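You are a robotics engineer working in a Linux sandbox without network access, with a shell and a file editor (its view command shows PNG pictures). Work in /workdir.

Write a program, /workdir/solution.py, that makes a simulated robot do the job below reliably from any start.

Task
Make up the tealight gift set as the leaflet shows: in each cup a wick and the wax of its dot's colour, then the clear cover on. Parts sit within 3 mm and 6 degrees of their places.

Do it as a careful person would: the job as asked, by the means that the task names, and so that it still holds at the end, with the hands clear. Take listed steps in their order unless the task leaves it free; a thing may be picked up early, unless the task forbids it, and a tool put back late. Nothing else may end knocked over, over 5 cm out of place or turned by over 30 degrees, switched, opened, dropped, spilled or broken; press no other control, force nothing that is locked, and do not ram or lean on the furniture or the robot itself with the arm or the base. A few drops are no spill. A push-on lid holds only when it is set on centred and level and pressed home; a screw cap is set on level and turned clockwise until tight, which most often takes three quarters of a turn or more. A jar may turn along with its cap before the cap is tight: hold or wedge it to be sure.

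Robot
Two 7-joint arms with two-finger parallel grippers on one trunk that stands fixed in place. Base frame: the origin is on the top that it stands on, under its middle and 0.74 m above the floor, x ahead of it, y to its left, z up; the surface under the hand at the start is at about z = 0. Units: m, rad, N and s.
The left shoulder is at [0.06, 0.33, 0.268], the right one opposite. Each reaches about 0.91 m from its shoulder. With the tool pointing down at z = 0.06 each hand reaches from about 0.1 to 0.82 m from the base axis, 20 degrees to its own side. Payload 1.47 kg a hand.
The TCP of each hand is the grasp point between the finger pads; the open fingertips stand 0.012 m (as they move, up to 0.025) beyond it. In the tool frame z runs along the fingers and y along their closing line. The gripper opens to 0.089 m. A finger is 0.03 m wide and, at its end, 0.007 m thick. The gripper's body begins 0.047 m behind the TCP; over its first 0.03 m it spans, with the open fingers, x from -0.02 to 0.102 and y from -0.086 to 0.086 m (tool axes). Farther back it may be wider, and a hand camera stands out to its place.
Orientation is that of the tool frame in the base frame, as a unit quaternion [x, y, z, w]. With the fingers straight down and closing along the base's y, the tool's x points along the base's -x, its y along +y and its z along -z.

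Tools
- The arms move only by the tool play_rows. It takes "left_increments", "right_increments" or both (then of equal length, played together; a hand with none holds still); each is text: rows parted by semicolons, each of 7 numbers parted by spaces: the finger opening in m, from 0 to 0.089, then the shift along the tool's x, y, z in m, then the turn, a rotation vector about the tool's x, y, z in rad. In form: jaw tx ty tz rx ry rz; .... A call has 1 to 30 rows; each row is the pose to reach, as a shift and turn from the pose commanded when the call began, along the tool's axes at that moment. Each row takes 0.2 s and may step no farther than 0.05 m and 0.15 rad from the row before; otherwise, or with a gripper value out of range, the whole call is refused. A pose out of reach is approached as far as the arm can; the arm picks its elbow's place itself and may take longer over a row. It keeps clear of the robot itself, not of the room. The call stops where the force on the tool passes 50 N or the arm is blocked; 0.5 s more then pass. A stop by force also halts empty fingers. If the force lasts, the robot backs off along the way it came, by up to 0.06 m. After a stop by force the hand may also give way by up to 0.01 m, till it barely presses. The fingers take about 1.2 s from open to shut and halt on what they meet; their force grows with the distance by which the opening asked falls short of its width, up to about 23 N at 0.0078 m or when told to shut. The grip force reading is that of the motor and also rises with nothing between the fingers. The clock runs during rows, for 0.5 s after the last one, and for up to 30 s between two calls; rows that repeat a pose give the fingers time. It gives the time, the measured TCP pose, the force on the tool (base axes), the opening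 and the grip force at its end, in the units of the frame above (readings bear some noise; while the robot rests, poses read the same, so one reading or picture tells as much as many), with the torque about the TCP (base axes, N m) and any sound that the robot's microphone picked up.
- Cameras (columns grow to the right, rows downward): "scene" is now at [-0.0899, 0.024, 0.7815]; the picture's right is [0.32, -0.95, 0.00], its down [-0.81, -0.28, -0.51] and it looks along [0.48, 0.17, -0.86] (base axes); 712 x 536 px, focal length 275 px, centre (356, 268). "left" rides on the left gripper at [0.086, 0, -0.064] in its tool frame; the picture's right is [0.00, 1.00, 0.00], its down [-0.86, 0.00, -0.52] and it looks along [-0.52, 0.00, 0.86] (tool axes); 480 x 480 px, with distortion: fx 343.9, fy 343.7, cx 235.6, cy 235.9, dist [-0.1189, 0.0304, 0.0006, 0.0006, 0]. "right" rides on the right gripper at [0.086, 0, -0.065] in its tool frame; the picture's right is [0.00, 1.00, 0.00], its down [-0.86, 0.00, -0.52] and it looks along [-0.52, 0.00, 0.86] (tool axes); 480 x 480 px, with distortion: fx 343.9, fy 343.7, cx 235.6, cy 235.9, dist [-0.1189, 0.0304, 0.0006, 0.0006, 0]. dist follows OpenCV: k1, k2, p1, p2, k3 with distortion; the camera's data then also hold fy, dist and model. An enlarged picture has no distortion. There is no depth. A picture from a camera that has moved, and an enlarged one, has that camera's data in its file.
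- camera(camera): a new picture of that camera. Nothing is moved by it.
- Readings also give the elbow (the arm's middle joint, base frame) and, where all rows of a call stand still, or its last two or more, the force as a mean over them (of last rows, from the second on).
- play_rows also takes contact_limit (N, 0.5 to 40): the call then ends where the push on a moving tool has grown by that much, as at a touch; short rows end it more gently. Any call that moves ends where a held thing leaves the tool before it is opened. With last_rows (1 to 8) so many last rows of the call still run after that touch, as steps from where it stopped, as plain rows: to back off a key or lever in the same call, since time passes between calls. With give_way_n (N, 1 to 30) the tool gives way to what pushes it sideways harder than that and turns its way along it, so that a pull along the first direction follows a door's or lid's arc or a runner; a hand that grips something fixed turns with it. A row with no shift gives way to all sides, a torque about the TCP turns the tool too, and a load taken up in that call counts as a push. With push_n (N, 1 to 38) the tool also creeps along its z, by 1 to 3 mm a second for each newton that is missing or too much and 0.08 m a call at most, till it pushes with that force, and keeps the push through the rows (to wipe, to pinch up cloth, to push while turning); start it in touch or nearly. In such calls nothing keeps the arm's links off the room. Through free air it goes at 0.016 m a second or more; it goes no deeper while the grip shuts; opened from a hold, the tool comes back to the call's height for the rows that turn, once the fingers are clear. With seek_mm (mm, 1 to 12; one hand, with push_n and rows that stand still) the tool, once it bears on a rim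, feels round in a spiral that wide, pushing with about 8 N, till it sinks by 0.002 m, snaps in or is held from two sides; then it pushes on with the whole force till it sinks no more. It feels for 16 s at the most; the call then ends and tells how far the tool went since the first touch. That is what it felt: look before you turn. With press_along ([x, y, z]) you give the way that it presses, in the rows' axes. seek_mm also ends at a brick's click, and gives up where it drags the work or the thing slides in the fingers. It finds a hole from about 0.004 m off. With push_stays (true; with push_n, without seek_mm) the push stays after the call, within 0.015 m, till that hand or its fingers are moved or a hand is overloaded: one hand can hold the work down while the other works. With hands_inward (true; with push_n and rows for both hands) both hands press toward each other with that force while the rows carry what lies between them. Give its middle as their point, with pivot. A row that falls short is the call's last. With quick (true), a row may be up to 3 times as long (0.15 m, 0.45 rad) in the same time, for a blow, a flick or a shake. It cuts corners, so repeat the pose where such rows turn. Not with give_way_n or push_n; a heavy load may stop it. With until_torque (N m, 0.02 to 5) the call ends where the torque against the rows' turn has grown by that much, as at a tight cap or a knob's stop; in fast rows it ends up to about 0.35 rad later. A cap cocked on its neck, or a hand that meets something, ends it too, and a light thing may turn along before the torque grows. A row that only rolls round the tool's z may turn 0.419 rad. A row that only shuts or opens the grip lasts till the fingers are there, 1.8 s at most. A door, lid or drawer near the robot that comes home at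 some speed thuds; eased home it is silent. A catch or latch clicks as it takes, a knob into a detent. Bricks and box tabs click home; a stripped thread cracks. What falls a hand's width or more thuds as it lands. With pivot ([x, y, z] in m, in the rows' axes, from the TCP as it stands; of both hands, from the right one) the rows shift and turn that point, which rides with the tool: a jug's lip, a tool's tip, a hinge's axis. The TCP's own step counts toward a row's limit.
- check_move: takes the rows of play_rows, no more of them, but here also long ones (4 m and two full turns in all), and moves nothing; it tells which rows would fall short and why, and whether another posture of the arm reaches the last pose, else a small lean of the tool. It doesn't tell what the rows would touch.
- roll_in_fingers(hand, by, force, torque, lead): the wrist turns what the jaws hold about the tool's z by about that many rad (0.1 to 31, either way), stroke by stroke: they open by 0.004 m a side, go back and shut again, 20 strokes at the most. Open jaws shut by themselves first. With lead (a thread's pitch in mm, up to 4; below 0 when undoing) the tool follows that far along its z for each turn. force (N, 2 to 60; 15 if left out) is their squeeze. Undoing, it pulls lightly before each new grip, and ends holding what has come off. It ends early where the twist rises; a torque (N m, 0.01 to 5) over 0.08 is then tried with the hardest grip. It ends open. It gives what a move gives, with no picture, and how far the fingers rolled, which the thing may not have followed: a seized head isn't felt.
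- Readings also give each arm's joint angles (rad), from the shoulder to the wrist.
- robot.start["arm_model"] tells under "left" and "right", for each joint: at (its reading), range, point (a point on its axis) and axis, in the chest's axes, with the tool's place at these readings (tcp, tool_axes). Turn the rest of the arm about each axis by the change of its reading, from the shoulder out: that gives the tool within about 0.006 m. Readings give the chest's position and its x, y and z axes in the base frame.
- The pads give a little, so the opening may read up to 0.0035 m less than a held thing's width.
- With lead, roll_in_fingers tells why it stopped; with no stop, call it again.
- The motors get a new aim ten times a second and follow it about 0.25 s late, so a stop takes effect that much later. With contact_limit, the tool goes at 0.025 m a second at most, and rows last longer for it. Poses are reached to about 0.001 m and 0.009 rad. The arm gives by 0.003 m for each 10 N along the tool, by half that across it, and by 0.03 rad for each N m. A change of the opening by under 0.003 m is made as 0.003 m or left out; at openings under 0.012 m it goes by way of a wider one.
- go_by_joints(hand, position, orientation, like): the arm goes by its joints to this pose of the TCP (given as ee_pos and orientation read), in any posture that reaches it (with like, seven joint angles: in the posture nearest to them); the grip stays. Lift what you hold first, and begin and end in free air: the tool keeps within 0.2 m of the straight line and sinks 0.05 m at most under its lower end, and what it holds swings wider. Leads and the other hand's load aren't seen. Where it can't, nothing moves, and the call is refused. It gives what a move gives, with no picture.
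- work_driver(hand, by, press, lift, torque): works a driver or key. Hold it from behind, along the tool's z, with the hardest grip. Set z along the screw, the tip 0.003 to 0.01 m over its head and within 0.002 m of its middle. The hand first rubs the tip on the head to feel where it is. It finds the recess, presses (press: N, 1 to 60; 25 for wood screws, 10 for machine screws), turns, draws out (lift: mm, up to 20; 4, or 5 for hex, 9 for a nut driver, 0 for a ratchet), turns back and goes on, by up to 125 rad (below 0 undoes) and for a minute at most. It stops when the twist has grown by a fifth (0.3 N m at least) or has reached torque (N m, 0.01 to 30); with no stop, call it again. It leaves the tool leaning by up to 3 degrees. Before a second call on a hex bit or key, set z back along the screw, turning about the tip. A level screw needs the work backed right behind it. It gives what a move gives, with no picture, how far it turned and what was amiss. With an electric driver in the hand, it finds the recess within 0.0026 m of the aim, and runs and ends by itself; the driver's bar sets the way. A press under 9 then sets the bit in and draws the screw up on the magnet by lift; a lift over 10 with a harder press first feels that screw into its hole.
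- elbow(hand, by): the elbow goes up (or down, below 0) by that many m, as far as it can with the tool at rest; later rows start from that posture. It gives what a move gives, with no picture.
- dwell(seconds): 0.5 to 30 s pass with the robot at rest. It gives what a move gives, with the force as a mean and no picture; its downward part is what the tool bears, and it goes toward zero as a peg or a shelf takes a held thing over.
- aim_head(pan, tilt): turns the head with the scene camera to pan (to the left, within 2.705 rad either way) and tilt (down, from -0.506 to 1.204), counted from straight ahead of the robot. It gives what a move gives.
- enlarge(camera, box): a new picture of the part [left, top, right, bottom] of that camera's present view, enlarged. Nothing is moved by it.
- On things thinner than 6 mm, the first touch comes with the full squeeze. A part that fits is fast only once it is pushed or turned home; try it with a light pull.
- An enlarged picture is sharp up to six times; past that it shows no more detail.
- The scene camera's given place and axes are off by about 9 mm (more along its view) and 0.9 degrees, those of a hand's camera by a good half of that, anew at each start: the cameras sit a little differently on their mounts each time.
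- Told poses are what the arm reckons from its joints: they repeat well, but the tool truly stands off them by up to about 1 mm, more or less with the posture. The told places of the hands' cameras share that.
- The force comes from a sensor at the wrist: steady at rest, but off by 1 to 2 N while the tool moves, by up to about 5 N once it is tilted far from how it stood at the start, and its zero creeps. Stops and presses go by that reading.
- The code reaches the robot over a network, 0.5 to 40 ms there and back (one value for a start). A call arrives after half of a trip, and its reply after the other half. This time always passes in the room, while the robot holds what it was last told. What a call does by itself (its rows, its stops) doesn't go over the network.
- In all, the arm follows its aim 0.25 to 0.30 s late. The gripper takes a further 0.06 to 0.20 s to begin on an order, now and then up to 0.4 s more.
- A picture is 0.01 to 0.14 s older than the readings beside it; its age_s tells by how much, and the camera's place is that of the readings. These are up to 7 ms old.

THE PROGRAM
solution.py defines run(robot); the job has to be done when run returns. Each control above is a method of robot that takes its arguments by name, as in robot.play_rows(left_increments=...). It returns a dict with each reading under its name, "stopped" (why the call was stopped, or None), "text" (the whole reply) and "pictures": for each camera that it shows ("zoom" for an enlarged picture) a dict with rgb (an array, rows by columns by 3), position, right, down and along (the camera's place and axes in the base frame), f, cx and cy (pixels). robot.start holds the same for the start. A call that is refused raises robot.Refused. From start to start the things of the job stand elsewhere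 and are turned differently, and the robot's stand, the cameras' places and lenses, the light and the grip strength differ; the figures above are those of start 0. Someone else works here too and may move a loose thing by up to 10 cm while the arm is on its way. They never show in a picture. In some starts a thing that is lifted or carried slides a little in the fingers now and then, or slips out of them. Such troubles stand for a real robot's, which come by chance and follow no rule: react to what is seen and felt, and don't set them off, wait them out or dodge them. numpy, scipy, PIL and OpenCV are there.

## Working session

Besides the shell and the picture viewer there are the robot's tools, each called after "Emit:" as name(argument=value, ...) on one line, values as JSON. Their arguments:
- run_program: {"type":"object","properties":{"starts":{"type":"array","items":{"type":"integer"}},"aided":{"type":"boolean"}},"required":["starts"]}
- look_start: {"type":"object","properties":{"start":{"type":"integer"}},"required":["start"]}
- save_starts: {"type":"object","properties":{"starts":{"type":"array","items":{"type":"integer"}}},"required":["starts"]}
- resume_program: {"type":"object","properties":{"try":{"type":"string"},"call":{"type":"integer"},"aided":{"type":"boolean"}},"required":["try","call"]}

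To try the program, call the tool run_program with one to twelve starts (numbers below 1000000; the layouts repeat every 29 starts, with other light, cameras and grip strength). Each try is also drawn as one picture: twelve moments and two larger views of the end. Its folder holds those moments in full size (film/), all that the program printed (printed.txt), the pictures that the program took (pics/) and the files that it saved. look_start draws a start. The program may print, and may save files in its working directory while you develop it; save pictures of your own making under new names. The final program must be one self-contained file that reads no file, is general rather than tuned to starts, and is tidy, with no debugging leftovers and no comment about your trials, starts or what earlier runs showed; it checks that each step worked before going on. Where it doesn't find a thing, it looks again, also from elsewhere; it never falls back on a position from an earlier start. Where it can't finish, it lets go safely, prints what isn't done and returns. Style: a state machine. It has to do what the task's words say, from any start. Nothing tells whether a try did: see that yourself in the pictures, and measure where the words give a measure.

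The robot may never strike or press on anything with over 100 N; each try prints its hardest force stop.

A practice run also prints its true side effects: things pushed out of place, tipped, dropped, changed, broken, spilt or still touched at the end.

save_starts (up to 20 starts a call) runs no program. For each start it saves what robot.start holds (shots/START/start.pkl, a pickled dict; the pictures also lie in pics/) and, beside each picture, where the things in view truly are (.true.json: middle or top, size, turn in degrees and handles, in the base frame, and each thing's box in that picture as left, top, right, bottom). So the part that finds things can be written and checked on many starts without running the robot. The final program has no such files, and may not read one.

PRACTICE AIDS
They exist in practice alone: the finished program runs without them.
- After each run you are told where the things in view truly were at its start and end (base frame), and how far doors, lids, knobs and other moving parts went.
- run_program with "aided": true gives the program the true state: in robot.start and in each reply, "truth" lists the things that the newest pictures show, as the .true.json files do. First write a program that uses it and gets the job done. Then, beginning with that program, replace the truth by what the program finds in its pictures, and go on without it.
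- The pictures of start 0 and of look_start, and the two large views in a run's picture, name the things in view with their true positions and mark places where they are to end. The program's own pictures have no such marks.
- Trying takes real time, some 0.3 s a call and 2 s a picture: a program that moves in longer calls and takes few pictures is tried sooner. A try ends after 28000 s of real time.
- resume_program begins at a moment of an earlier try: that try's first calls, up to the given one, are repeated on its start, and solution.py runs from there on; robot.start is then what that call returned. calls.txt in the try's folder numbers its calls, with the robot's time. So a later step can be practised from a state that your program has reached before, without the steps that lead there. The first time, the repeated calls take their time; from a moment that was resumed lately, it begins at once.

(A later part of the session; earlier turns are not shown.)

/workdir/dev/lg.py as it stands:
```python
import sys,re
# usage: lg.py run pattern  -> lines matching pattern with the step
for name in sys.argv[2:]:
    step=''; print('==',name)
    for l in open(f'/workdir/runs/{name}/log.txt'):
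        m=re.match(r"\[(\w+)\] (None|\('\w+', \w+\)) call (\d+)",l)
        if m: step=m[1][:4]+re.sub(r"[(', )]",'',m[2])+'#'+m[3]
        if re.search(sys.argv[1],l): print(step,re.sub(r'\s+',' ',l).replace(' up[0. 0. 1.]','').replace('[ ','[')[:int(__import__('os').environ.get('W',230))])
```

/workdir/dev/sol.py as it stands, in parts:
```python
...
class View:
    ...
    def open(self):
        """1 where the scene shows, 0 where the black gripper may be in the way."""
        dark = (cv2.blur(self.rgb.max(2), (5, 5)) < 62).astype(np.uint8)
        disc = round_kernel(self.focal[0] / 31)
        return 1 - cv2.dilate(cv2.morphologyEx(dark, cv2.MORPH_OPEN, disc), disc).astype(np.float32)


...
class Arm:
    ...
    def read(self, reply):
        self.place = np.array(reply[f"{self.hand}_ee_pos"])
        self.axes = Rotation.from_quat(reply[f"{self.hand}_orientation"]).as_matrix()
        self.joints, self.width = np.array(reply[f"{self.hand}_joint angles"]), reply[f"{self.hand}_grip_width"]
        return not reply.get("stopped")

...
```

Emit:
run_program(starts=[261,262,263,264,265,266,267,268,269,270,271,272], aided=true)

```text
start 261: the program ran to its end; ended at 1125 s after 721 calls; force stops 0; side effects: none; picture: runs/024_start261/film.png
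truly, at the start (base frame, m): tealight holder middle [0.266, 0.274, 0.012], turned -171.0 degrees; deep metal cup middle [0.266, 0.42, 0.019], turned -14.0 degrees; pressed wax blank middle [0.384, -0.086, 0.021], turned -100.0 degrees; deep metal cup middle [0.284, 0.508, 0.019], turned 86.0 degrees; pressed wax blank middle [0.238, -0.067, 0.021], turned 110.0 degrees; deep metal cup middle [0.398, 0.39, 0.019], turned -88.0 degrees; waxed wick middle [0.444, 0.575, 0.028], turned -38.0 degrees; pressed wax blank middle [0.32, -0.075, 0.021], turned 90.0 degrees; deep metal cup middle [0.377, 0.465, 0.019], turned -48.0 degrees; waxed wick middle [0.357, 0.591, 0.028], turned -43.0 degrees; pressed wax blank middle [0.279, 0.083, 0.021], turned -61.0 degrees; clear cover middle [0.407, 0.074, 0.032], turned 96.0 degrees; wax board middle [0.325, -0.035, 0.005], turned -90.0 degrees; gift set leaflet middle [0.59, 0.192, 0.133], turned -87.0 degrees; cup board middle [0.334, 0.502, 0.005], turned -94.0 degrees; folded teal t-shirt middle [0.379, -0.329, 0.029], turned -89.0 degrees
truly, at the end (base frame, m): tealight holder middle [0.257, 0.271, 0.012], turned -171.0 degrees; deep metal cup middle [0.333, 0.279, 0.026], turned -59.0 degrees; waxed wick middle [0.184, 0.254, 0.038], turned 49.0 degrees; pressed wax blank middle [0.333, 0.278, 0.031], turned -70.0 degrees; deep metal cup middle [0.283, 0.271, 0.026], turned -2.0 degrees; waxed wick middle [0.283, 0.271, 0.038], turned -138.0 degrees; pressed wax blank middle [0.284, 0.271, 0.031], turned 111.0 degrees; deep metal cup middle [0.233, 0.263, 0.026], turned 3.0 degrees; waxed wick middle [0.334, 0.278, 0.038], turned -109.0 degrees; pressed wax blank middle [0.233, 0.263, 0.031], turned 90.0 degrees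; deep metal cup middle [0.183, 0.254, 0.026], turned -108.0 degrees; pressed wax blank middle [0.183, 0.254, 0.031], turned 91.0 degrees; clear cover middle [0.257, 0.266, 0.039], turned -171.0 degrees; cup board middle [0.334, 0.502, 0.005], turned -94.0 degrees; gift set leaflet middle [0.59, 0.192, 0.133], turned -87.0 degrees
the cup at the cream dot: the fingers missed the part
the cover: the part doesn't sit right
The gift set is made up.
calls 721 real 2007

start 262: the program ran to its end; ended at 1243 s after 785 calls; force stops 0; side effects: none; picture: runs/024_start262/film.png
truly, at the start (base frame, m): tealight holder middle [0.248, 0.122, 0.012], turned -6.0 degrees; deep metal cup middle [0.252, 0.238, 0.019], turned 148.0 degrees; pressed wax blank middle [0.261, -0.175, 0.021], turned 175.0 degrees; deep metal cup middle [0.244, 0.363, 0.019], turned 167.0 degrees; pressed wax blank middle [0.316, -0.208, 0.021], turned 95.0 degrees; deep metal cup middle [0.344, 0.371, 0.019], turned 139.0 degrees; waxed wick middle [0.467, 0.295, 0.004], turned -65.0 degrees; pressed wax blank middle [0.299, -0.057, 0.019], turned -130.0 degrees; deep metal cup middle [0.416, 0.342, 0.019], turned 99.0 degrees; pressed wax blank middle [0.387, -0.03, 0.012], turned -37.0 degrees; clear cover middle [0.401, -0.185, 0.032], turned -90.0 degrees; gift set leaflet middle [0.606, 0.092, 0.133], turned -89.0 degrees; wax board middle [0.325, -0.185, 0.005], turned -90.0 degrees; folded teal t-shirt middle [0.379, -0.479, 0.029], turned -89.0 degrees; folded teal t-shirt middle [0.396, -0.474, 0.009], turned -91.0 degrees; cup board middle [0.325, 0.345, 0.005], turned -90.0 degrees
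truly, at the end (base frame, m): tealight holder middle [0.248, 0.122, 0.012], turned -6.0 degrees; deep metal cup middle [0.325, 0.119, 0.026], turned -2.0 degrees; waxed wick middle [0.172, 0.133, 0.038], turned -129.0 degrees; pressed wax blank middle [0.173, 0.133, 0.031], turned 101.0 degrees; deep metal cup middle [0.274, 0.124, 0.026], turned 137.0 degrees; pressed wax blank middle [0.222, 0.129, 0.031], turned 125.0 degrees; deep metal cup middle [0.173, 0.134, 0.026], turned 50.0 degrees; waxed wick middle [0.325, 0.119, 0.038], turned 171.0 degrees; pressed wax blank middle [0.274, 0.124, 0.031], turned 127.0 degrees; deep metal cup middle [0.223, 0.129, 0.026], turned 143.0 degrees; pressed wax blank middle [0.325, 0.119, 0.031], turned -97.0 degrees; clear cover middle [0.249, 0.126, 0.039], turned -6.0 degrees; cup board middle [0.325, 0.345, 0.005], turned -90.0 degrees; teal t-shirt middle [0.323, 0.634, 0.05], its own corners (two of the hem, then the upper outer ends) [[0.422, 0.591, 0.006], [0.39, 0.61, 0.005], [0.42, 0.674, 0.035], [0.42, 0.659, 0.008]], the middle of its top edge [0.264, 0.656, 0.082], 12% lying open; gift set leaflet middle [0.606, 0.092, 0.133], turned -89.0 degrees
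the wick at the purple dot: the part is not where it was
The gift set is made up.
calls 785 real 2042

start 263: the program ran to its end; ended at 977 s after 635 calls; force stops 0; side effects: none; picture: runs/024_start263/film.png
truly, at the start (base frame, m): tealight holder middle [0.25, 0.185, 0.012], turned 105.0 degrees; deep metal cup middle [0.232, 0.367, 0.019], turned -57.0 degrees; pressed wax blank middle [0.268, -0.055, 0.021], turned 104.0 degrees; deep metal cup middle [0.353, 0.307, 0.01], turned -177.0 degrees; pressed wax blank middle [0.266, 0.012, 0.021], turned 139.0 degrees; deep metal cup middle [0.313, 0.378, 0.019], turned 63.0 degrees; pressed wax blank middle [0.32, -0.125, 0.021], turned 90.0 degrees; deep metal cup middle [0.365, 0.448, 0.019], turned 90.0 degrees; pressed wax blank middle [0.434, 0.054, 0.016], turned 94.0 degrees; clear cover middle [0.401, -0.085, 0.032], turned -90.0 degrees; gift set leaflet middle [0.589, 0.257, 0.133], turned -88.0 degrees; wax board middle [0.325, -0.085, 0.005], turned -90.0 degrees; cup board middle [0.325, 0.445, 0.005], turned -90.0 degrees; folded teal t-shirt middle [0.379, -0.379, 0.029], turned -89.0 degrees; folded teal t-shirt middle [0.396, -0.374, 0.009], turned -91.0 degrees
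truly, at the end (base frame, m): tealight holder middle [0.25, 0.185, 0.012], turned 105.0 degrees; deep metal cup middle [0.252, 0.159, 0.026], turned -148.0 degrees; waxed wick middle [0.238, 0.207, 0.038], turned 67.0 degrees; pressed wax blank middle [0.266, 0.109, 0.031], turned 135.0 degrees; deep metal cup middle [0.266, 0.11, 0.026], turned -162.0 degrees; pressed wax blank middle [0.252, 0.159, 0.031], turned 154.0 degrees; deep metal cup middle [0.225, 0.257, 0.026], turned 108.0 degrees; waxed wick middle [0.267, 0.109, 0.038], turned -13.0 degrees; pressed wax blank middle [0.239, 0.207, 0.031], turned 151.0 degrees; deep metal cup middle [0.239, 0.208, 0.026], turned 1.0 degrees; waxed wick middle [0.226, 0.256, 0.038], turned -173.0 degrees; pressed wax blank middle [0.226, 0.257, 0.031], turned 150.0 degrees; clear cover middle [0.245, 0.183, 0.039], turned 105.0 degrees; cup board middle [0.325, 0.445, 0.005], turned -90.0 degrees; gift set leaflet middle [0.589, 0.257, 0.133], turned -88.0 degrees
The gift set is made up.
calls 635 real 1725

start 264: the program ran to its end; ended at 1091 s after 700 calls; force stops 0; side effects: none; picture: runs/024_start264/film.png
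truly, at the start (base frame, m): tealight holder middle [0.29, 0.075, 0.012], turned -159.0 degrees; deep metal cup middle [0.397, 0.35, 0.019], turned 147.0 degrees; pressed wax blank middle [0.328, -0.13, 0.021], turned 81.0 degrees; deep metal cup middle [0.235, 0.247, 0.019], turned -148.0 degrees; pressed wax blank middle [0.241, -0.202, 0.021], turned 55.0 degrees; deep metal cup middle [0.221, 0.376, 0.019], turned 56.0 degrees; waxed wick middle [0.233, 0.453, 0.028], turned -25.0 degrees; pressed wax blank middle [0.318, -0.221, 0.021], turned 90.0 degrees; deep metal cup middle [0.428, 0.23, 0.017], turned 161.0 degrees; pressed wax blank middle [0.226, -0.08, 0.021], turned 119.0 degrees; clear cover middle [0.399, -0.18, 0.032], turned -90.0 degrees; folded teal t-shirt middle [0.379, -0.479, 0.029], turned -89.0 degrees; folded teal t-shirt middle [0.396, -0.474, 0.009], turned -91.0 degrees; gift set leaflet middle [0.592, 0.108, 0.133], turned -97.0 degrees; wax board middle [0.323, -0.181, 0.005], turned -90.0 degrees; cup board middle [0.325, 0.345, 0.005], turned -90.0 degrees
truly, at the end (base frame, m): tealight holder middle [0.29, 0.075, 0.012], turned -159.0 degrees; deep metal cup middle [0.221, 0.043, 0.026], turned 147.0 degrees; waxed wick middle [0.221, 0.044, 0.038], turned -99.0 degrees; pressed wax blank middle [0.364, 0.097, 0.031], turned 101.0 degrees; deep metal cup middle [0.317, 0.079, 0.026], turned 107.0 degrees; waxed wick middle [0.316, 0.079, 0.038], turned 116.0 degrees; pressed wax blank middle [0.316, 0.079, 0.031], turned 40.0 degrees; deep metal cup middle [0.268, 0.062, 0.026], turned 57.0 degrees; waxed wick middle [0.363, 0.097, 0.038], turned -126.0 degrees; pressed wax blank middle [0.268, 0.061, 0.031], turned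 90.0 degrees; deep metal cup middle [0.364, 0.097, 0.026], turned 115.0 degrees; pressed wax blank middle [0.221, 0.043, 0.031], turned 119.0 degrees; clear cover middle [0.292, 0.069, 0.039], turned -159.0 degrees; cup board middle [0.325, 0.345, 0.005], turned -90.0 degrees; gift set leaflet middle [0.592, 0.108, 0.133], turned -97.0 degrees; teal t-shirt middle [0.323, 0.634, 0.05], its own corners (two of the hem, then the upper outer ends) [[0.422, 0.591, 0.006], [0.39, 0.61, 0.005], [0.42, 0.674, 0.035], [0.42, 0.659, 0.008]], the middle of its top edge [0.264, 0.656, 0.082], 12% lying open
the wick at the purple dot: the move was cut short
The gift set is made up.
calls 700 real 1908

start 265: the program ran to its end; ended at 971 s after 625 calls; force stops 0; side effects: none; picture: runs/024_start265/film.png
truly, at the start (base frame, m): tealight holder middle [0.278, 0.197, 0.012], turned -90.0 degrees; deep metal cup middle [0.287, 0.348, 0.019], turned -102.0 degrees; pressed wax blank middle [0.242, -0.031, 0.021], turned -90.0 degrees; deep metal cup middle [0.333, 0.461, 0.019], turned -22.0 degrees; pressed wax blank middle [0.257, -0.103, 0.021], turned -154.0 degrees; deep metal cup middle [0.413, 0.303, 0.01], turned -146.0 degrees; pressed wax blank middle [0.32, -0.125, 0.021], turned 90.0 degrees; deep metal cup middle [0.403, 0.435, 0.019], turned 92.0 degrees; pressed wax blank middle [0.326, 0.046, 0.017], turned 170.0 degrees; clear cover middle [0.401, -0.085, 0.032], turned -90.0 degrees; gift set leaflet middle [0.596, 0.112, 0.133], turned -89.0 degrees; wax board middle [0.325, -0.085, 0.005], turned -90.0 degrees; folded teal t-shirt middle [0.379, -0.379, 0.029], turned -89.0 degrees; folded teal t-shirt middle [0.396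, -0.374, 0.009], turned -91.0 degrees; cup board middle [0.325, 0.445, 0.005], turned -90.0 degrees
truly, at the end (base frame, m): tealight holder middle [0.278, 0.197, 0.012], turned -90.0 degrees; deep metal cup middle [0.284, 0.222, 0.026], turned 153.0 degrees; waxed wick middle [0.283, 0.273, 0.038], turned 40.0 degrees; pressed wax blank middle [0.283, 0.273, 0.031], turned -105.0 degrees; deep metal cup middle [0.283, 0.273, 0.026], turned -52.0 degrees; pressed wax blank middle [0.284, 0.223, 0.031], turned 132.0 degrees; deep metal cup middle [0.284, 0.121, 0.026], turned 9.0 degrees; pressed wax blank middle [0.284, 0.171, 0.031], turned 105.0 degrees; deep metal cup middle [0.284, 0.171, 0.026], turned 62.0 degrees; waxed wick middle [0.283, 0.121, 0.038], turned 169.0 degrees; pressed wax blank middle [0.284, 0.121, 0.031], turned -56.0 degrees; clear cover middle [0.283, 0.196, 0.039], turned -89.0 degrees; cup board middle [0.325, 0.445, 0.005], turned -90.0 degrees; gift set leaflet middle [0.596, 0.112, 0.133], turned -89.0 degrees
The gift set is made up.
calls 625 real 1688

start 266: the program ran to its end; ended at 997 s after 651 calls; force stops 0; side effects: none; picture: runs/024_start266/film.png
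truly, at the start (base frame, m): tealight holder middle [0.323, 0.173, 0.012], turned 159.0 degrees; deep metal cup middle [0.272, 0.308, 0.01], turned -138.0 degrees; pressed wax blank middle [0.322, -0.066, 0.021], turned 90.0 degrees; deep metal cup middle [0.421, 0.302, 0.01], turned -53.0 degrees; pressed wax blank middle [0.288, 0.043, 0.018], turned -69.0 degrees; deep metal cup middle [0.244, 0.393, 0.019], turned 56.0 degrees; waxed wick middle [0.466, 0.396, 0.004], turned -63.0 degrees; pressed wax blank middle [0.259, -0.119, 0.021], turned -154.0 degrees; deep metal cup middle [0.355, 0.458, 0.019], turned -35.0 degrees; pressed wax blank middle [0.26, -0.054, 0.021], turned -115.0 degrees; clear cover middle [0.401, -0.085, 0.032], turned -90.0 degrees; wax board middle [0.325, -0.085, 0.005], turned -90.0 degrees; gift set leaflet middle [0.59, 0.233, 0.133], turned -97.0 degrees; folded teal t-shirt middle [0.379, -0.379, 0.029], turned -89.0 degrees; folded teal t-shirt middle [0.396, -0.374, 0.009], turned -91.0 degrees; cup board middle [0.325, 0.445, 0.005], turned -90.0 degrees
truly, at the end (base frame, m): tealight holder middle [0.323, 0.173, 0.012], turned 159.0 degrees; deep metal cup middle [0.393, 0.14, 0.026], turned 87.0 degrees; waxed wick middle [0.299, 0.177, 0.038], turned -119.0 degrees; pressed wax blank middle [0.393, 0.14, 0.031], turned 120.0 degrees; deep metal cup middle [0.346, 0.159, 0.026], turned -172.0 degrees; waxed wick middle [0.251, 0.196, 0.038], turned 25.0 degrees; pressed wax blank middle [0.346, 0.159, 0.031], turned -24.0 degrees; deep metal cup middle [0.298, 0.178, 0.026], turned 27.0 degrees; waxed wick middle [0.393, 0.14, 0.038], turned -8.0 degrees; pressed wax blank middle [0.298, 0.177, 0.031], turned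 -109.0 degrees; deep metal cup middle [0.251, 0.196, 0.026], turned -95.0 degrees; pressed wax blank middle [0.251, 0.195, 0.031], turned 19.0 degrees; clear cover middle [0.322, 0.168, 0.039], turned 158.0 degrees; cup board middle [0.325, 0.445, 0.005], turned -90.0 degrees; gift set leaflet middle [0.59, 0.233, 0.133], turned -97.0 degrees
The gift set is made up.
calls 651 real 1724

start 267: the program ran to its end; ended at 966 s after 630 calls; force stops 0; side effects: none; picture: runs/024_start267/film.png
truly, at the start (base frame, m): tealight holder middle [0.31, 0.192, 0.012], turned -161.0 degrees; deep metal cup middle [0.217, 0.348, 0.019], turned 141.0 degrees; pressed wax blank middle [0.238, -0.054, 0.021], turned 100.0 degrees; deep metal cup middle [0.434, 0.438, 0.019], turned -106.0 degrees; pressed wax blank middle [0.25, -0.125, 0.021], turned 90.0 degrees; deep metal cup middle [0.395, 0.347, 0.019], turned -94.0 degrees; pressed wax blank middle [0.323, 0.045, 0.018], turned -7.0 degrees; deep metal cup middle [0.333, 0.444, 0.019], turned -130.0 degrees; pressed wax blank middle [0.223, 0.017, 0.021], turned -132.0 degrees; clear cover middle [0.401, -0.085, 0.032], turned -90.0 degrees; gift set leaflet middle [0.579, 0.136, 0.133], turned -93.0 degrees; wax board middle [0.325, -0.085, 0.005], turned -90.0 degrees; folded teal t-shirt middle [0.379, -0.379, 0.029], turned -89.0 degrees; folded teal t-shirt middle [0.396, -0.374, 0.009], turned -91.0 degrees; cup board middle [0.325, 0.445, 0.005], turned -90.0 degrees
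truly, at the end (base frame, m): tealight holder middle [0.31, 0.192, 0.012], turned -161.0 degrees; deep metal cup middle [0.384, 0.212, 0.026], turned -24.0 degrees; waxed wick middle [0.384, 0.212, 0.038], turned 53.0 degrees; pressed wax blank middle [0.384, 0.212, 0.031], turned 130.0 degrees; deep metal cup middle [0.336, 0.196, 0.026], turned -120.0 degrees; waxed wick middle [0.24, 0.162, 0.038], turned -98.0 degrees; pressed wax blank middle [0.336, 0.196, 0.031], turned 120.0 degrees; deep metal cup middle [0.287, 0.18, 0.026], turned -109.0 degrees; pressed wax blank middle [0.288, 0.18, 0.031], turned -51.0 degrees; deep metal cup middle [0.24, 0.163, 0.026], turned 170.0 degrees; pressed wax blank middle [0.241, 0.163, 0.031], turned -149.0 degrees; clear cover middle [0.312, 0.188, 0.039], turned -161.0 degrees; cup board middle [0.325, 0.445, 0.005], turned -90.0 degrees; gift set leaflet middle [0.579, 0.136, 0.133], turned -93.0 degrees
The gift set is made up.
calls 630 real 1713

start 268: the program ran to its end; ended at 919 s after 596 calls; force stops 0; side effects: none; picture: runs/024_start268/film.png
truly, at the start (base frame, m): tealight holder middle [0.247, 0.232, 0.012], turned 162.0 degrees; deep metal cup middle [0.343, 0.396, 0.019], turned -107.0 degrees; waxed wick middle [0.413, 0.554, 0.028], turned -103.0 degrees; pressed wax blank middle [0.238, 0.075, 0.012], turned -14.0 degrees; deep metal cup middle [0.238, 0.452, 0.019], turned 170.0 degrees; waxed wick middle [0.3, 0.554, 0.028], turned 43.0 degrees; pressed wax blank middle [0.313, 0.016, 0.021], turned 173.0 degrees; deep metal cup middle [0.365, 0.464, 0.019], turned 104.0 degrees; waxed wick middle [0.246, 0.553, 0.028], turned 133.0 degrees; pressed wax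 blank middle [0.316, -0.08, 0.021], turned 178.0 degrees; deep metal cup middle [0.428, 0.343, 0.019], turned 111.0 degrees; waxed wick middle [0.445, 0.484, 0.019], turned -33.0 degrees; pressed wax blank middle [0.237, -0.081, 0.021], turned -102.0 degrees; clear cover middle [0.401, -0.085, 0.032], turned -90.0 degrees; wax board middle [0.325, -0.085, 0.005], turned -90.0 degrees; gift set leaflet middle [0.592, 0.113, 0.133], turned -85.0 degrees
truly, at the end (base frame, m): tealight holder middle [0.247, 0.232, 0.012], turned 162.0 degrees; deep metal cup middle [0.222, 0.235, 0.026], turned -150.0 degrees; waxed wick middle [0.174, 0.251, 0.038], turned -58.0 degrees; pressed wax blank middle [0.319, 0.204, 0.031], turned 15.0 degrees; deep metal cup middle [0.319, 0.204, 0.026], turned 122.0 degrees; pressed wax blank middle [0.27, 0.22, 0.031], turned -37.0 degrees; deep metal cup middle [0.173, 0.251, 0.026], turned 88.0 degrees; pressed wax blank middle [0.222, 0.235, 0.031], turned 89.0 degrees; deep metal cup middle [0.27, 0.22, 0.026], turned -24.0 degrees; waxed wick middle [0.319, 0.203, 0.038], turned -78.0 degrees; pressed wax blank middle [0.174, 0.25, 0.031], turned 17.0 degrees; clear cover middle [0.247, 0.227, 0.039], turned 162.0 degrees; cup board middle [0.325, 0.445, 0.005], turned -90.0 degrees; gift set leaflet middle [0.592, 0.113, 0.133], turned -85.0 degrees
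The gift set is made up.
calls 596 real 1668

start 269: the program ran to its end; ended at 1106 s after 717 calls; force stops 0; side effects: none; picture: runs/024_start269/film.png
truly, at the start (base frame, m): tealight holder middle [0.343, 0.151, 0.012], turned 42.0 degrees; deep metal cup middle [0.292, 0.377, 0.019], turned -84.0 degrees; pressed wax blank middle [0.285, 0.011, 0.021], turned 1.0 degrees; deep metal cup middle [0.377, 0.302, 0.01], turned -93.0 degrees; pressed wax blank middle [0.25, -0.125, 0.021], turned 90.0 degrees; deep metal cup middle [0.279, 0.444, 0.019], turned 92.0 degrees; pressed wax blank middle [0.32, -0.125, 0.021], turned 90.0 degrees; deep metal cup middle [0.369, 0.453, 0.019], turned 85.0 degrees; waxed wick middle [0.441, 0.34, 0.019], turned 107.0 degrees; pressed wax blank middle [0.315, -0.06, 0.021], turned -143.0 degrees; clear cover middle [0.401, -0.085, 0.032], turned -90.0 degrees; folded teal t-shirt middle [0.379, -0.379, 0.029], turned -89.0 degrees; wax board middle [0.325, -0.085, 0.005], turned -90.0 degrees; folded teal t-shirt middle [0.396, -0.374, 0.009], turned -91.0 degrees; gift set leaflet middle [0.584, 0.196, 0.133], turned -89.0 degrees; cup board middle [0.329, 0.454, 0.005], turned -95.0 degrees
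truly, at the end (base frame, m): tealight holder middle [0.343, 0.151, 0.012], turned 42.0 degrees; deep metal cup middle [0.283, 0.104, 0.026], turned -144.0 degrees; waxed wick middle [0.284, 0.104, 0.038], turned 19.0 degrees; pressed wax blank middle [0.283, 0.104, 0.031], turned 91.0 degrees; deep metal cup middle [0.397, 0.207, 0.026], turned 72.0 degrees; pressed wax blank middle [0.321, 0.138, 0.031], turned 171.0 degrees; deep metal cup middle [0.359, 0.172, 0.026], turned 48.0 degrees; waxed wick middle [0.397, 0.206, 0.038], turned 23.0 degrees; pressed wax blank middle [0.359, 0.173, 0.031], turned 75.0 degrees; deep metal cup middle [0.321, 0.138, 0.026], turned 85.0 degrees; waxed wick middle [0.321, 0.139, 0.038], turned 63.0 degrees; pressed wax blank middle [0.397, 0.206, 0.031], turned -128.0 degrees; clear cover middle [0.34, 0.156, 0.039], turned 42.0 degrees; cup board middle [0.329, 0.454, 0.005], turned -95.0 degrees; gift set leaflet middle [0.584, 0.196, 0.133], turned -89.0 degrees
the wax at the cream dot: the fingers missed the part
The gift set is made up.
calls 717 real 1941

start 270: the program ran to its end; ended at 859 s after 573 calls; force stops 0; side effects: none; picture: runs/024_start270/film.png
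truly, at the start (base frame, m): tealight holder middle [0.297, 0.11, 0.012], turned -93.0 degrees; deep metal cup middle [0.385, 0.208, 0.01], turned -96.0 degrees; pressed wax blank middle [0.322, -0.035, 0.017], turned -50.0 degrees; deep metal cup middle [0.263, 0.262, 0.019], turned 68.0 degrees; waxed wick middle [0.322, 0.433, 0.028], turned -175.0 degrees; pressed wax blank middle [0.26, -0.203, 0.021], turned 87.0 degrees; deep metal cup middle [0.434, 0.364, 0.019], turned -179.0 degrees; waxed wick middle [0.391, 0.427, 0.028], turned -29.0 degrees; pressed wax blank middle [0.431, -0.042, 0.018], turned -87.0 degrees; deep metal cup middle [0.391, 0.299, 0.019], turned 155.0 degrees; waxed wick middle [0.427, 0.433, 0.028], turned 91.0 degrees; pressed wax blank middle [0.244, -0.076, 0.021], turned 105.0 degrees; clear cover middle [0.406, -0.21, 0.032], turned 2.0 degrees; gift set leaflet middle [0.594, 0.114, 0.133], turned -97.0 degrees; wax board middle [0.337, -0.167, 0.005], turned -93.0 degrees; cup board middle [0.325, 0.345, 0.005], turned -90.0 degrees
truly, at the end (base frame, m): tealight holder middle [0.297, 0.11, 0.012], turned -93.0 degrees; deep metal cup middle [0.301, 0.084, 0.026], turned -97.0 degrees; waxed wick middle [0.306, 0.186, 0.038], turned -123.0 degrees; pressed wax blank middle [0.306, 0.186, 0.031], turned 147.0 degrees; deep metal cup middle [0.298, 0.034, 0.026], turned 113.0 degrees; waxed wick middle [0.299, 0.035, 0.038], turned -175.0 degrees; pressed wax blank middle [0.304, 0.135, 0.031], turned 147.0 degrees; deep metal cup middle [0.304, 0.136, 0.026], turned 61.0 degrees; pressed wax blank middle [0.3, 0.084, 0.031], turned -70.0 degrees; deep metal cup middle [0.306, 0.186, 0.026], turned 124.0 degrees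; pressed wax blank middle [0.299, 0.035, 0.031], turned -89.0 degrees; clear cover middle [0.302, 0.109, 0.039], turned -93.0 degrees; cup board middle [0.325, 0.345, 0.005], turned -90.0 degrees; gift set leaflet middle [0.594, 0.114, 0.133], turned -97.0 degrees; teal t-shirt middle [0.323, 0.634, 0.05], its own corners (two of the hem, then the upper outer ends) [[0.422, 0.591, 0.006], [0.39, 0.61, 0.005], [0.42, 0.674, 0.035], [0.42, 0.659, 0.008]], the middle of its top edge [0.264, 0.656, 0.082], 12% lying open
The gift set is made up.
calls 573 real 1510

start 271: the program ran to its end; ended at 1300 s after 823 calls; force stops 0; side effects: none; picture: runs/024_start271/film.png
truly, at the start (base frame, m): tealight holder middle [0.193, 0.194, 0.012], turned 167.0 degrees; deep metal cup middle [0.167, 0.378, 0.016], turned -125.0 degrees; waxed wick middle [0.359, 0.571, 0.028], turned 179.0 degrees; pressed wax blank middle [0.269, 0.014, 0.021], turned 90.0 degrees; deep metal cup middle [0.252, 0.461, 0.019], turned -137.0 degrees; waxed wick middle [0.375, 0.613, 0.019], turned 77.0 degrees; pressed wax blank middle [0.271, -0.048, 0.021], turned -30.0 degrees; deep metal cup middle [0.19, 0.516, 0.019], turned 178.0 degrees; waxed wick middle [0.22, 0.6, 0.028], turned 164.0 degrees; pressed wax blank middle [0.265, 0.086, 0.021], turned -12.0 degrees; deep metal cup middle [0.344, 0.481, 0.019], turned -166.0 degrees; waxed wick middle [0.255, 0.625, 0.017], turned -68.0 degrees; pressed wax blank middle [0.19, 0.041, 0.021], turned -168.0 degrees; clear cover middle [0.35, -0.026, 0.032], turned -90.0 degrees; folded teal t-shirt middle [0.329, -0.329, 0.029], turned -89.0 degrees; folded teal t-shirt middle [0.346, -0.324, 0.009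], turned -91.0 degrees
truly, at the end (base frame, m): tealight holder middle [0.193, 0.195, 0.012], turned 167.0 degrees; deep metal cup middle [0.267, 0.173, 0.026], turned -147.0 degrees; waxed wick middle [0.118, 0.208, 0.038], turned 81.0 degrees; pressed wax blank middle [0.267, 0.173, 0.031], turned 105.0 degrees; deep metal cup middle [0.167, 0.196, 0.026], turned 88.0 degrees; waxed wick middle [0.167, 0.196, 0.038], turned 101.0 degrees; pressed wax blank middle [0.217, 0.184, 0.031], turned -45.0 degrees; deep metal cup middle [0.217, 0.184, 0.026], turned 104.0 degrees; waxed wick middle [0.267, 0.172, 0.038], turned 82.0 degrees; pressed wax blank middle [0.167, 0.195, 0.031], turned 124.0 degrees; deep metal cup middle [0.118, 0.208, 0.026], turned 74.0 degrees; pressed wax blank middle [0.118, 0.209, 0.031], turned 112.0 degrees; clear cover middle [0.193, 0.19, 0.039], turned 167.0 degrees; gift set leaflet middle [0.529, 0.275, 0.133], turned -92.0 degrees; cup board middle [0.275, 0.495, 0.005], turned -90.0 degrees
the wick at the teal dot: the move was cut short
the wick at the cream dot: the move was cut short
The gift set is made up.
calls 823 real 2185

start 272: the program ran to its end; ended at 1373 s after 851 calls; force stops 0; side effects: none; picture: runs/024_start272/film.png
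truly, at the start (base frame, m): tealight holder middle [0.244, 0.238, 0.012], turned -84.0 degrees; waxed wick middle [0.422, 0.462, 0.004], turned -95.0 degrees; pressed wax blank middle [0.262, 0.093, 0.019], turned 89.0 degrees; deep metal cup middle [0.254, 0.56, 0.019], turned -134.0 degrees; waxed wick middle [0.39, 0.554, 0.028], turned -67.0 degrees; pressed wax blank middle [0.2, -0.075, 0.021], turned 90.0 degrees; deep metal cup middle [0.37, 0.374, 0.015], turned -151.0 degrees; waxed wick middle [0.32, 0.595, 0.028], turned 46.0 degrees; pressed wax blank middle [0.27, -0.075, 0.021], turned 90.0 degrees; deep metal cup middle [0.347, 0.536, 0.019], turned -42.0 degrees; waxed wick middle [0.394, 0.588, 0.028], turned -36.0 degrees; pressed wax blank middle [0.175, -0.01, 0.021], turned 84.0 degrees; clear cover middle [0.34, 0.047, 0.032], turned 89.0 degrees; gift set leaflet middle [0.537, 0.282, 0.133], turned -96.0 degrees; cup board middle [0.285, 0.501, 0.005], turned -95.0 degrees; folded teal t-shirt middle [0.329, -0.329, 0.029], turned -89.0 degrees
truly, at the end (base frame, m): tealight holder middle [0.238, 0.237, 0.012], turned -85.0 degrees; deep metal cup middle [0.245, 0.212, 0.026], turned -19.0 degrees; waxed wick middle [0.251, 0.161, 0.038], turned 114.0 degrees; pressed wax blank middle [0.239, 0.313, 0.031], turned -168.0 degrees; deep metal cup middle [0.238, 0.313, 0.026], turned -134.0 degrees; waxed wick middle [0.246, 0.212, 0.038], turned 116.0 degrees; pressed wax blank middle [0.242, 0.261, 0.031], turned -32.0 degrees; deep metal cup middle [0.25, 0.161, 0.026], turned 33.0 degrees; waxed wick middle [0.238, 0.313, 0.038], turned 75.0 degrees; pressed wax blank middle [0.246, 0.212, 0.031], turned 149.0 degrees; deep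 metal cup middle [0.242, 0.262, 0.026], turned -132.0 degrees; waxed wick middle [0.242, 0.261, 0.038], turned 4.0 degrees; pressed wax blank middle [0.25, 0.162, 0.031], turned -142.0 degrees; clear cover middle [0.243, 0.236, 0.039], turned -85.0 degrees; gift set leaflet middle [0.537, 0.282, 0.133], turned -96.0 degrees; cup board middle [0.285, 0.501, 0.005], turned -95.0 degrees
the wick at the teal dot: the move was cut short
the wick at the teal dot: the move was cut short
the cover: the part doesn't sit right
The gift set is made up.
calls 851 real 2303
```

```bash
cd /workdir/dev; for r in 261 272; do W=260 python3 lg.py "cover.*(SETBACK|stop:|located|shift|pick|inserted|sought|examined|held|holder)" 024_start$r | cut -c1-260; done; W=200 python3 lg.py "SETBACK|stop:" 024_start26{1,2,4,9} 024_start27{1,2} | cut -c1-200
```

```text
== 024_start261
== 024_start272
== 024_start261
grascup1#167  !! SETBACK the fingers missed the part w 0.0349 
insecoverNone#666  #672 play_rows stop: None [] p [0.2606, 0.2672, 0.0608] F [5.1, -6.0, 6.7] w 0.0532 ["left joints allow a turn about the tool's z of: [4.189, -3.142]", 'the left tool went since the
vericoverNone#675  !! SETBACK the part doesn't sit right w 0.0888 
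== 024_start262
locawick2#370  !! SETBACK the part is not where it was w 0.0885 
== 024_start264
graswick2#275  #286 play_rows stop: stopped in row 3 (left hand): the held thing left the tool; the commanded pose is now the measured one [] p [0.2477, 0.4443, 0.1167] F [-0.1, 0.2, -0.4] w 0.0 
graswick2#275  !! SETBACK the move was cut short w 0.0 
== 024_start269
graswax1#481  !! SETBACK the fingers missed the part w 0.0305 
== 024_start271
graswick3#234  #245 play_rows stop: stopped in row 3 (left hand): the held thing left the tool; the commanded pose is now the measured one [] p [0.2384, 0.582, 0.1133] F [-0.1, -0.2, -0.6] w 0.0 
graswick3#234  !! SETBACK the move was cut short w 0.0 
set_wick1#413  #414 play_rows stop: stopped in row 11 (left hand): the held thing left the tool; the commanded pose is now the measured one [] p [0.3161, 0.4386, 0.094] F [0.0, 0.2, -1.1] w 0.0 
set_wick1#413  !! SETBACK the move was cut short w 0.0 
insecoverNone#805  #811 play_rows stop: stopped in row 6 (left hand): it sank and bears again, or is held from two sides; the commanded pose is now the measured one [] p [0.1965, 0.1893, 0.0654] F [-0
== 024_start272
set_wick3#386  #387 play_rows stop: stopped in row 7 (left hand): the held thing left the tool; the commanded pose is now the measured one [] p [0.3209, 0.4591, 0.189] F [0.0, 1.4, 1.4] w 0.0 
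set_wick3#386  !! SETBACK the move was cut short w 0.0 
set_wick3#474  #476 play_rows stop: stopped in row 3 (left hand): the held thing left the tool; the commanded pose is now the measured one [] p [0.2943, 0.4917, 0.0557] F [0.0, 0.3, 0.3] w 0.0 
set_wick3#474  !! SETBACK the move was cut short w 0.0 
insecoverNone#797  #803 play_rows stop: None [] p [0.2422, 0.2332, 0.0616] F [4.8, 7.1, 8.1] w 0.0536 ["left joints allow a turn about the tool's z of: [2.967, -3.665]", 'the left tool went since the 
vericoverNone#806  !! SETBACK the part doesn't sit right w 0.0887 
```

```bash
cd /workdir/dev && for r in 261 272 271; do echo == $r; sed -n "/^\[locate\] ('cover'/,\$p" ../runs/024_start$r/log.txt | sed 's/"left joints allow[^"]*",//' | cut -c1-420; done
```

```text
== 261
[locate] ('cover', None) call 645 clock 996 real 1874 cpu 295
   located <cover [408.6  73.1  33.5] up[-0.02  0.01  1.  ] t1 s0.91 err[ 1.6 -0.9  1.5] t0> 
[grasp] ('cover', None) call 651 clock 1006 real 1883 cpu 298
   pick [0.4084 0.0707 0.0584] [ 0.0043  0.1406 -0.9901] 0.071 <cover [ 1.  -0.  24.9] up[-0.15  0.   -0.99] t171 s0.91> 
   shift [-0.0002 -0.0002  0.    ] 0.654 
[carry] ('cover', None) call 662 clock 1022 real 1896 cpu 298
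   holder [ 0.2678  0.2694 -2.9913  0.    ] 0.659 [([0.266, 0.274, 0.012], -171.0)]
   held <cover [ 2.1  0.  24.8] up[-0.15  0.   -0.99] t172 s0.91> <cover [-0.2  0.  26.5] up[-0.14 -0.01 -0.99] t172 s1.00> world <cover [284.4 423.5 132.3] up[ 0. -0.  1.] t0 s0.91 err[1.4 0.5 1.3] t1><cover [282.  423.1 131. ] up[0.01 0.01 1.  ] t1 s1.00 err[-1.   0.1 -0. ] t1>
[insert] ('cover', None) call 666 clock 1028 real 1904 cpu 299
   inserted [0.0008 0.0001 0.0037] [0. 0. 0.] 
   sought {'give_way_n': 2} [0.0013 0.0001 0.0037] 
   #672 play_rows stop: None [] p [0.2606, 0.2672, 0.0608] F [5.1, -6.0, 6.7] w 0.0532 [ 'the left tool went since the first touch: [-0.0126, -0.0026, -0.008]']
   sought {'seek_mm': 4} [-0.011  -0.0024 -0.0045] 
[verify] ('cover', None) call 675 clock 1059 real 1953 cpu 300
   examined ('cover', None) 0.629 None None 
  !! SETBACK the part doesn't sit right w 0.0888
[recover] ('cover', None) call 683 clock 1069 real 1961 cpu 301
[survey] ('cover', None) call 685 clock 1072 real 1962 cpu 301
   holder [ 0.2587  0.2661 -2.9814 -0.0002] 0.620 [([0.257, 0.271, 0.012], -171.0)]
[inspect] ('cover', None) call 714 clock 1106 real 1989 cpu 304
   examined ('cover', None) 0.569 <cover [257.6 265.8  37.9] up[-0.01 -0.    1.  ] t0 s0.45 err[ 0.6 -0.2 -1.1] t0> [-1.2168  0.3925  0.1697] 
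[take_stock] ('cover', None) call 720 clock 1116 real 1997 cpu 306
      loose 0 missing [] []
[finish] None call 720 clock 1116 real 2003 cpu 311
== 272
[locate] ('cover', None) call 774 clock 1236 real 2172 cpu 413
   located <cover [340.   46.8  32.5] up[-0.01  0.    1.  ] t0 s0.95 err[-0.  -0.2  0.5] t0> 
[grasp] ('cover', None) call 780 clock 1246 real 2180 cpu 415
   pick [0.3398 0.0496 0.0573] [ 0.0037 -0.1527 -0.9883] 0.273 <cover [ 1.   0.  24.9] up[-0.15 -0.   -0.99] t171 s0.95> 
   shift [-0.0005  0.0005  0.    ] 0.725 
[carry] ('cover', None) call 792 clock 1270 real 2195 cpu 416
   holder [ 0.2485  0.2382 -1.4712  0.0001] 0.897 [([0.244, 0.238, 0.012], -84.0)]
   held <cover [ 1.4  0.  25. ] up[-0.15 -0.   -0.99] t171 s0.95> <cover [-0.  -0.1 26.5] up[-0.15  0.01 -0.99] t171 s1.00> world <cover [332.6 207.4 133.8] up[-0. -0.  1.] t0 s0.95 err[-0.4 -0.6  0.8] t1><cover [332.5 209.1 132.6] up[-0.01 -0.    1.  ] t0 s1.00 err[-0.5  1.1 -0.4] t1>
[insert] ('cover', None) call 797 clock 1278 real 2205 cpu 417
   inserted [ 0.0007 -0.0011  0.0033] [0. 0. 0.] 
   sought {'give_way_n': 2} [ 0.0008 -0.0012  0.0033] 
   #803 play_rows stop: None [] p [0.2422, 0.2332, 0.0616] F [4.8, 7.1, 8.1] w 0.0536 [ 'the left tool went since the first touch: [-0.0074, 0.0003, -0.0068]']
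   sought {'seek_mm': 4} [-0.0068 -0.001  -0.0037] 
[verify] ('cover', None) call 806 clock 1308 real 2250 cpu 417
   examined ('cover', None) 0.234 None None 
  !! SETBACK the part doesn't sit right w 0.0887
[recover] ('cover', None) call 814 clock 1318 real 2258 cpu 419
[survey] ('cover', None) call 816 clock 1321 real 2259 cpu 419
   holder [ 0.2429  0.2367 -1.493  -0.0008] 0.729 [([0.238, 0.237, 0.012], -85.0)]
[inspect] ('cover', None) call 843 clock 1350 real 2282 cpu 421
   examined ('cover', None) 0.537 <cover [242.7 235.9  38.9] up[-0.01 -0.    1.  ] t1 s0.55 err[-0.3 -0.1 -0.1] t0> [-0.8726 -1.0763  0.0682] 
[take_stock] ('cover', None) call 850 clock 1363 real 2291 cpu 423
      loose 0 missing [] []
[finish] None call 850 clock 1363 real 2298 cpu 429
== 271
[locate] ('cover', None) call 782 clock 1232 real 2132 cpu 407
   located <cover [350.2 -25.2  33.4] up[0.03 0.01 1.  ] t2 s0.97 err[0.2 0.8 1.4] t0> 
[grasp] ('cover', None) call 788 clock 1242 real 2140 cpu 409
   pick [ 0.3508 -0.0223  0.0582] [-0.0253 -0.1561 -0.9874] 0.191 <cover [ 1.   0.  24.9] up[-0.15 -0.   -0.99] t171 s0.97> 
   shift [-0.0013  0.0005  0.    ] 0.609 
[carry] ('cover', None) call 800 clock 1262 real 2151 cpu 409
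   holder [ 0.1922  0.191   2.9213 -0.    ] 0.698 [([0.193, 0.194, 0.012], 167.0)]
   held <cover [ 1.2  0.  25. ] up[-0.15  0.   -0.99] t171 s0.97> <cover [-0.6  0.3 27.8] up[-0.15 -0.02 -0.99] t171 s1.00> world <cover [266.  327.1 132.1] up[0. 0. 1.] t0 s0.97 err[1.  1.1 2.1] t2><cover [263.7 327.3 129.6] up[0.   0.02 1.  ] t1 s1.00 err[-1.3  1.3 -0.4] t2>
[insert] ('cover', None) call 805 clock 1269 real 2159 cpu 410
   inserted [0.0003 0.0004 0.0076] [0. 0. 0.] 
   sought {'give_way_n': 2} [0.0004 0.0003 0.0073] 
   #811 play_rows stop: stopped in row 6 (left hand): it sank and bears again, or is held from two sides; the commanded pose is now the measured one [] p [0.1965, 0.1893, 0.0654] F [-0.3, 0.8, 0.0] w 0.0537 [ 'the left tool went since the first touch: [-0.0011, -0.0006, -0.0081]', 'stopped in row 6 (left hand): it sank and bears again, or is held from two sides; the commanded pose is now the measured one']
   sought {'seek_mm': 4} [-0.0004 -0.0004 -0.001 ] 
[verify] ('cover', None) call 814 clock 1284 real 2174 cpu 410
   examined ('cover', None) 0.870 <cover [192.4 191.   39.4] up[-0.   -0.01  1.  ] t1 s0.57 err[-0.6  1.   0.4] t0> [ 0.852  -0.1159  0.0665] 
[finish] None call 822 clock 1294 real 2182 cpu 412
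```

```bash
cd /workdir/dev && cat > t23.py <<'E'
import glob,re,numpy as np
for f in sorted(glob.glob('/workdir/runs/0[12][0-9]_*/log.txt')):
    if f.split('/')[3][:3]<'016': continue
    L=open(f).read().split('\n'); last=None
    for i,l in enumerate(L):
        if l.startswith("[insert] ('cover'"):
            held=[x for x in L[max(i-4,0):i] if 'held <' in x]
            ins=[x for x in L[i+1:i+7] if x.strip().startswith(('inserted','sought'))]
            if not ins or not held: continue
            h=re.findall(r'<cover \[([^\]]*)\] up\[([^\]]*)\]',held[0])
            v=lambda s:np.array([float(x) for x in s.split()])
            out=[(v(re.findall(r'\[([^\]]*)\]',x)[0])*1000).round(1).tolist() for x in ins]
            print(f.split('/')[3],'held',(v(h[1][0])-v(h[0][0])).round(1),(v(h[1][1])-v(h[0][1])).round(2),out)
E
python3 t23.py
```

```text
016_start175 held [-1.   0.   0.5] [ 0. -0.  0.] [[-0.1, 0.3, -0.2]]
016_start179 held [-0.9  0.1  0.3] [ 0. -0.  0.] [[-0.4, 0.0, -0.5]]
016_start182 held [-0.7  0.   0.2] [ 0.01 -0.    0.  ] [[-0.0, -0.1, -1.4]]
016_start185 held [-1.  -0.   0.4] [0. 0. 0.] [[0.0, 0.7, 1.0]]
016_start187 held [-1.2 -0.1  4.5] [ 0.01 -0.    0.  ] [[-0.1, -0.3, 0.1]]
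016_start188 held [-0.6 -0.1  0.3] [0. 0. 0.] [[0.4, -0.5, 2.7], [-2.7, -2.3, -1.7]]
016_start195 held [-1.2  0.   0.5] [ 0. -0.  0.] [[-0.2, 0.3, -0.8]]
016_start195 held [-1.   0.   0.5] [0.01 0.   0.  ] [[-0.4, 0.0, -0.8]]
016_start198 held [-0.8  0.   4. ] [ 0.01 -0.    0.  ] [[-0.6, -0.3, -1.1]]
016_start202 held [-0.7  0.   0.4] [0. 0. 0.] [[-0.0, -0.4, -0.3]]
018_start203 held [-1.2  0.   0.2] [ 0. -0.  0.] [[-0.8, -0.4, -0.3]]
018_start205 held [-1.2 -0.   0.2] [0.01 0.   0.  ] [[0.0, 0.4, 0.8]]
018_start206 held [-0.8  0.   0.4] [ 0. -0.  0.] [[0.7, -0.5, -0.2]]
018_start207 held [-0.9  0.   0.4] [ 0. -0.  0.] [[-0.4, -0.1, -0.6]]
018_start209 held [-0.6  0.1  0.2] [ 0.   -0.01  0.  ] [[0.0, 0.4, -0.4]]
018_start210 held [-0.6  0.   0.1] [ 0.01 -0.    0.  ] [[-0.6, 0.4, -0.1]]
018_start212 held [-1.3 -0.1  0.8] [0.01 0.   0.  ] [[0.5, 0.4, 0.2]]
018_start221 held [-1.3  0.1  1. ] [ 0. -0.  0.] [[1.0, -0.8, 2.7], [0.4, -0.1, 2.3], [-6.4, 2.6, -3.6]]
018_start223 held [-0.8 -0.   0.2] [-0.  0.  0.] [[0.7, 0.0, -0.2]]
018_start224 held [-1.7 -0.   1.1] [ 0. -0.  0.] [[-1.6, -0.3, 0.1]]
020_start248 held [-1.7  0.1  1.5] [ 0.01 -0.01  0.  ] [[0.4, 0.1, -1.2]]
020_start251 held [-1.2  0.1  2.4] [ 0.01 -0.01  0.  ] [[-0.7, 0.6, -0.2]]
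020_start254 held [-0.4  0.3  0. ] [ 0.01 -0.03  0.  ] [[1.3, -0.9, 3.5], [1.3, -0.7, 3.3], [-2.2, -1.9, -1.0]]
020_start257 held [-2.2 -0.2  2. ] [0.01 0.02 0.  ] [[0.0, 0.4, -0.4]]
021_start255 held [-1.7  0.   6.8] [0.01 0.   0.  ] [[-0.1, 0.7, -0.4]]
022_start249 held [-1.6 -0.1  0.7] [0.01 0.01 0.  ] [[0.3, 0.2, -0.9]]
023_start244 held [-1.9 -0.   1.9] [-0.01 -0.    0.  ] [[0.9, -0.2, 0.2]]
024_start261 held [-2.3  0.   1.7] [ 0.01 -0.01  0.  ] [[0.8, 0.1, 3.7], [1.3, 0.1, 3.7], [-11.0, -2.4, -4.5]]
024_start262 held [-1.3  0.1  0.9] [ 0.01 -0.01  0.  ] [[-0.2, 0.0, -0.8]]
024_start263 held [-1.   0.1  1.3] [0. 0. 0.] [[-0.1, -0.1, -0.5]]
024_start264 held [-1.3  0.1  0.8] [ 0.01 -0.01  0.  ] [[0.1, -0.3, -0.3]]
024_start265 held [-1.2  0.   0.7] [0. 0. 0.] [[-0.4, 0.5, -0.8]]
024_start266 held [-0.8 -0.   0.8] [0. 0. 0.] [[-0.8, -0.0, -0.4]]
024_start267 held [-1.8  0.   0.5] [ 0.01 -0.01  0.  ] [[0.7, -0.2, -1.0]]
024_start268 held [-0.9 -0.   3.4] [0.01 0.   0.  ] [[-0.4, 0.8, -0.3]]
024_start269 held [-1.7  0.1  1. ] [ 0.01 -0.01  0.  ] [[-0.7, -0.0, -0.6]]
024_start270 held [-0.3 -0.1  0.7] [-0.02  0.    0.  ] [[0.5, 0.5, -0.6]]
024_start271 held [-1.8  0.3  2.8] [ 0.   -0.02  0.  ] [[0.3, 0.4, 7.6], [0.4, 0.3, 7.3], [-0.4, -0.4, -1.0]]
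024_start272 held [-1.4 -0.1  1.5] [0.   0.01 0.  ] [[0.7, -1.1, 3.3], [0.8, -1.2, 3.3], [-6.8, -1.0, -3.7]]
```

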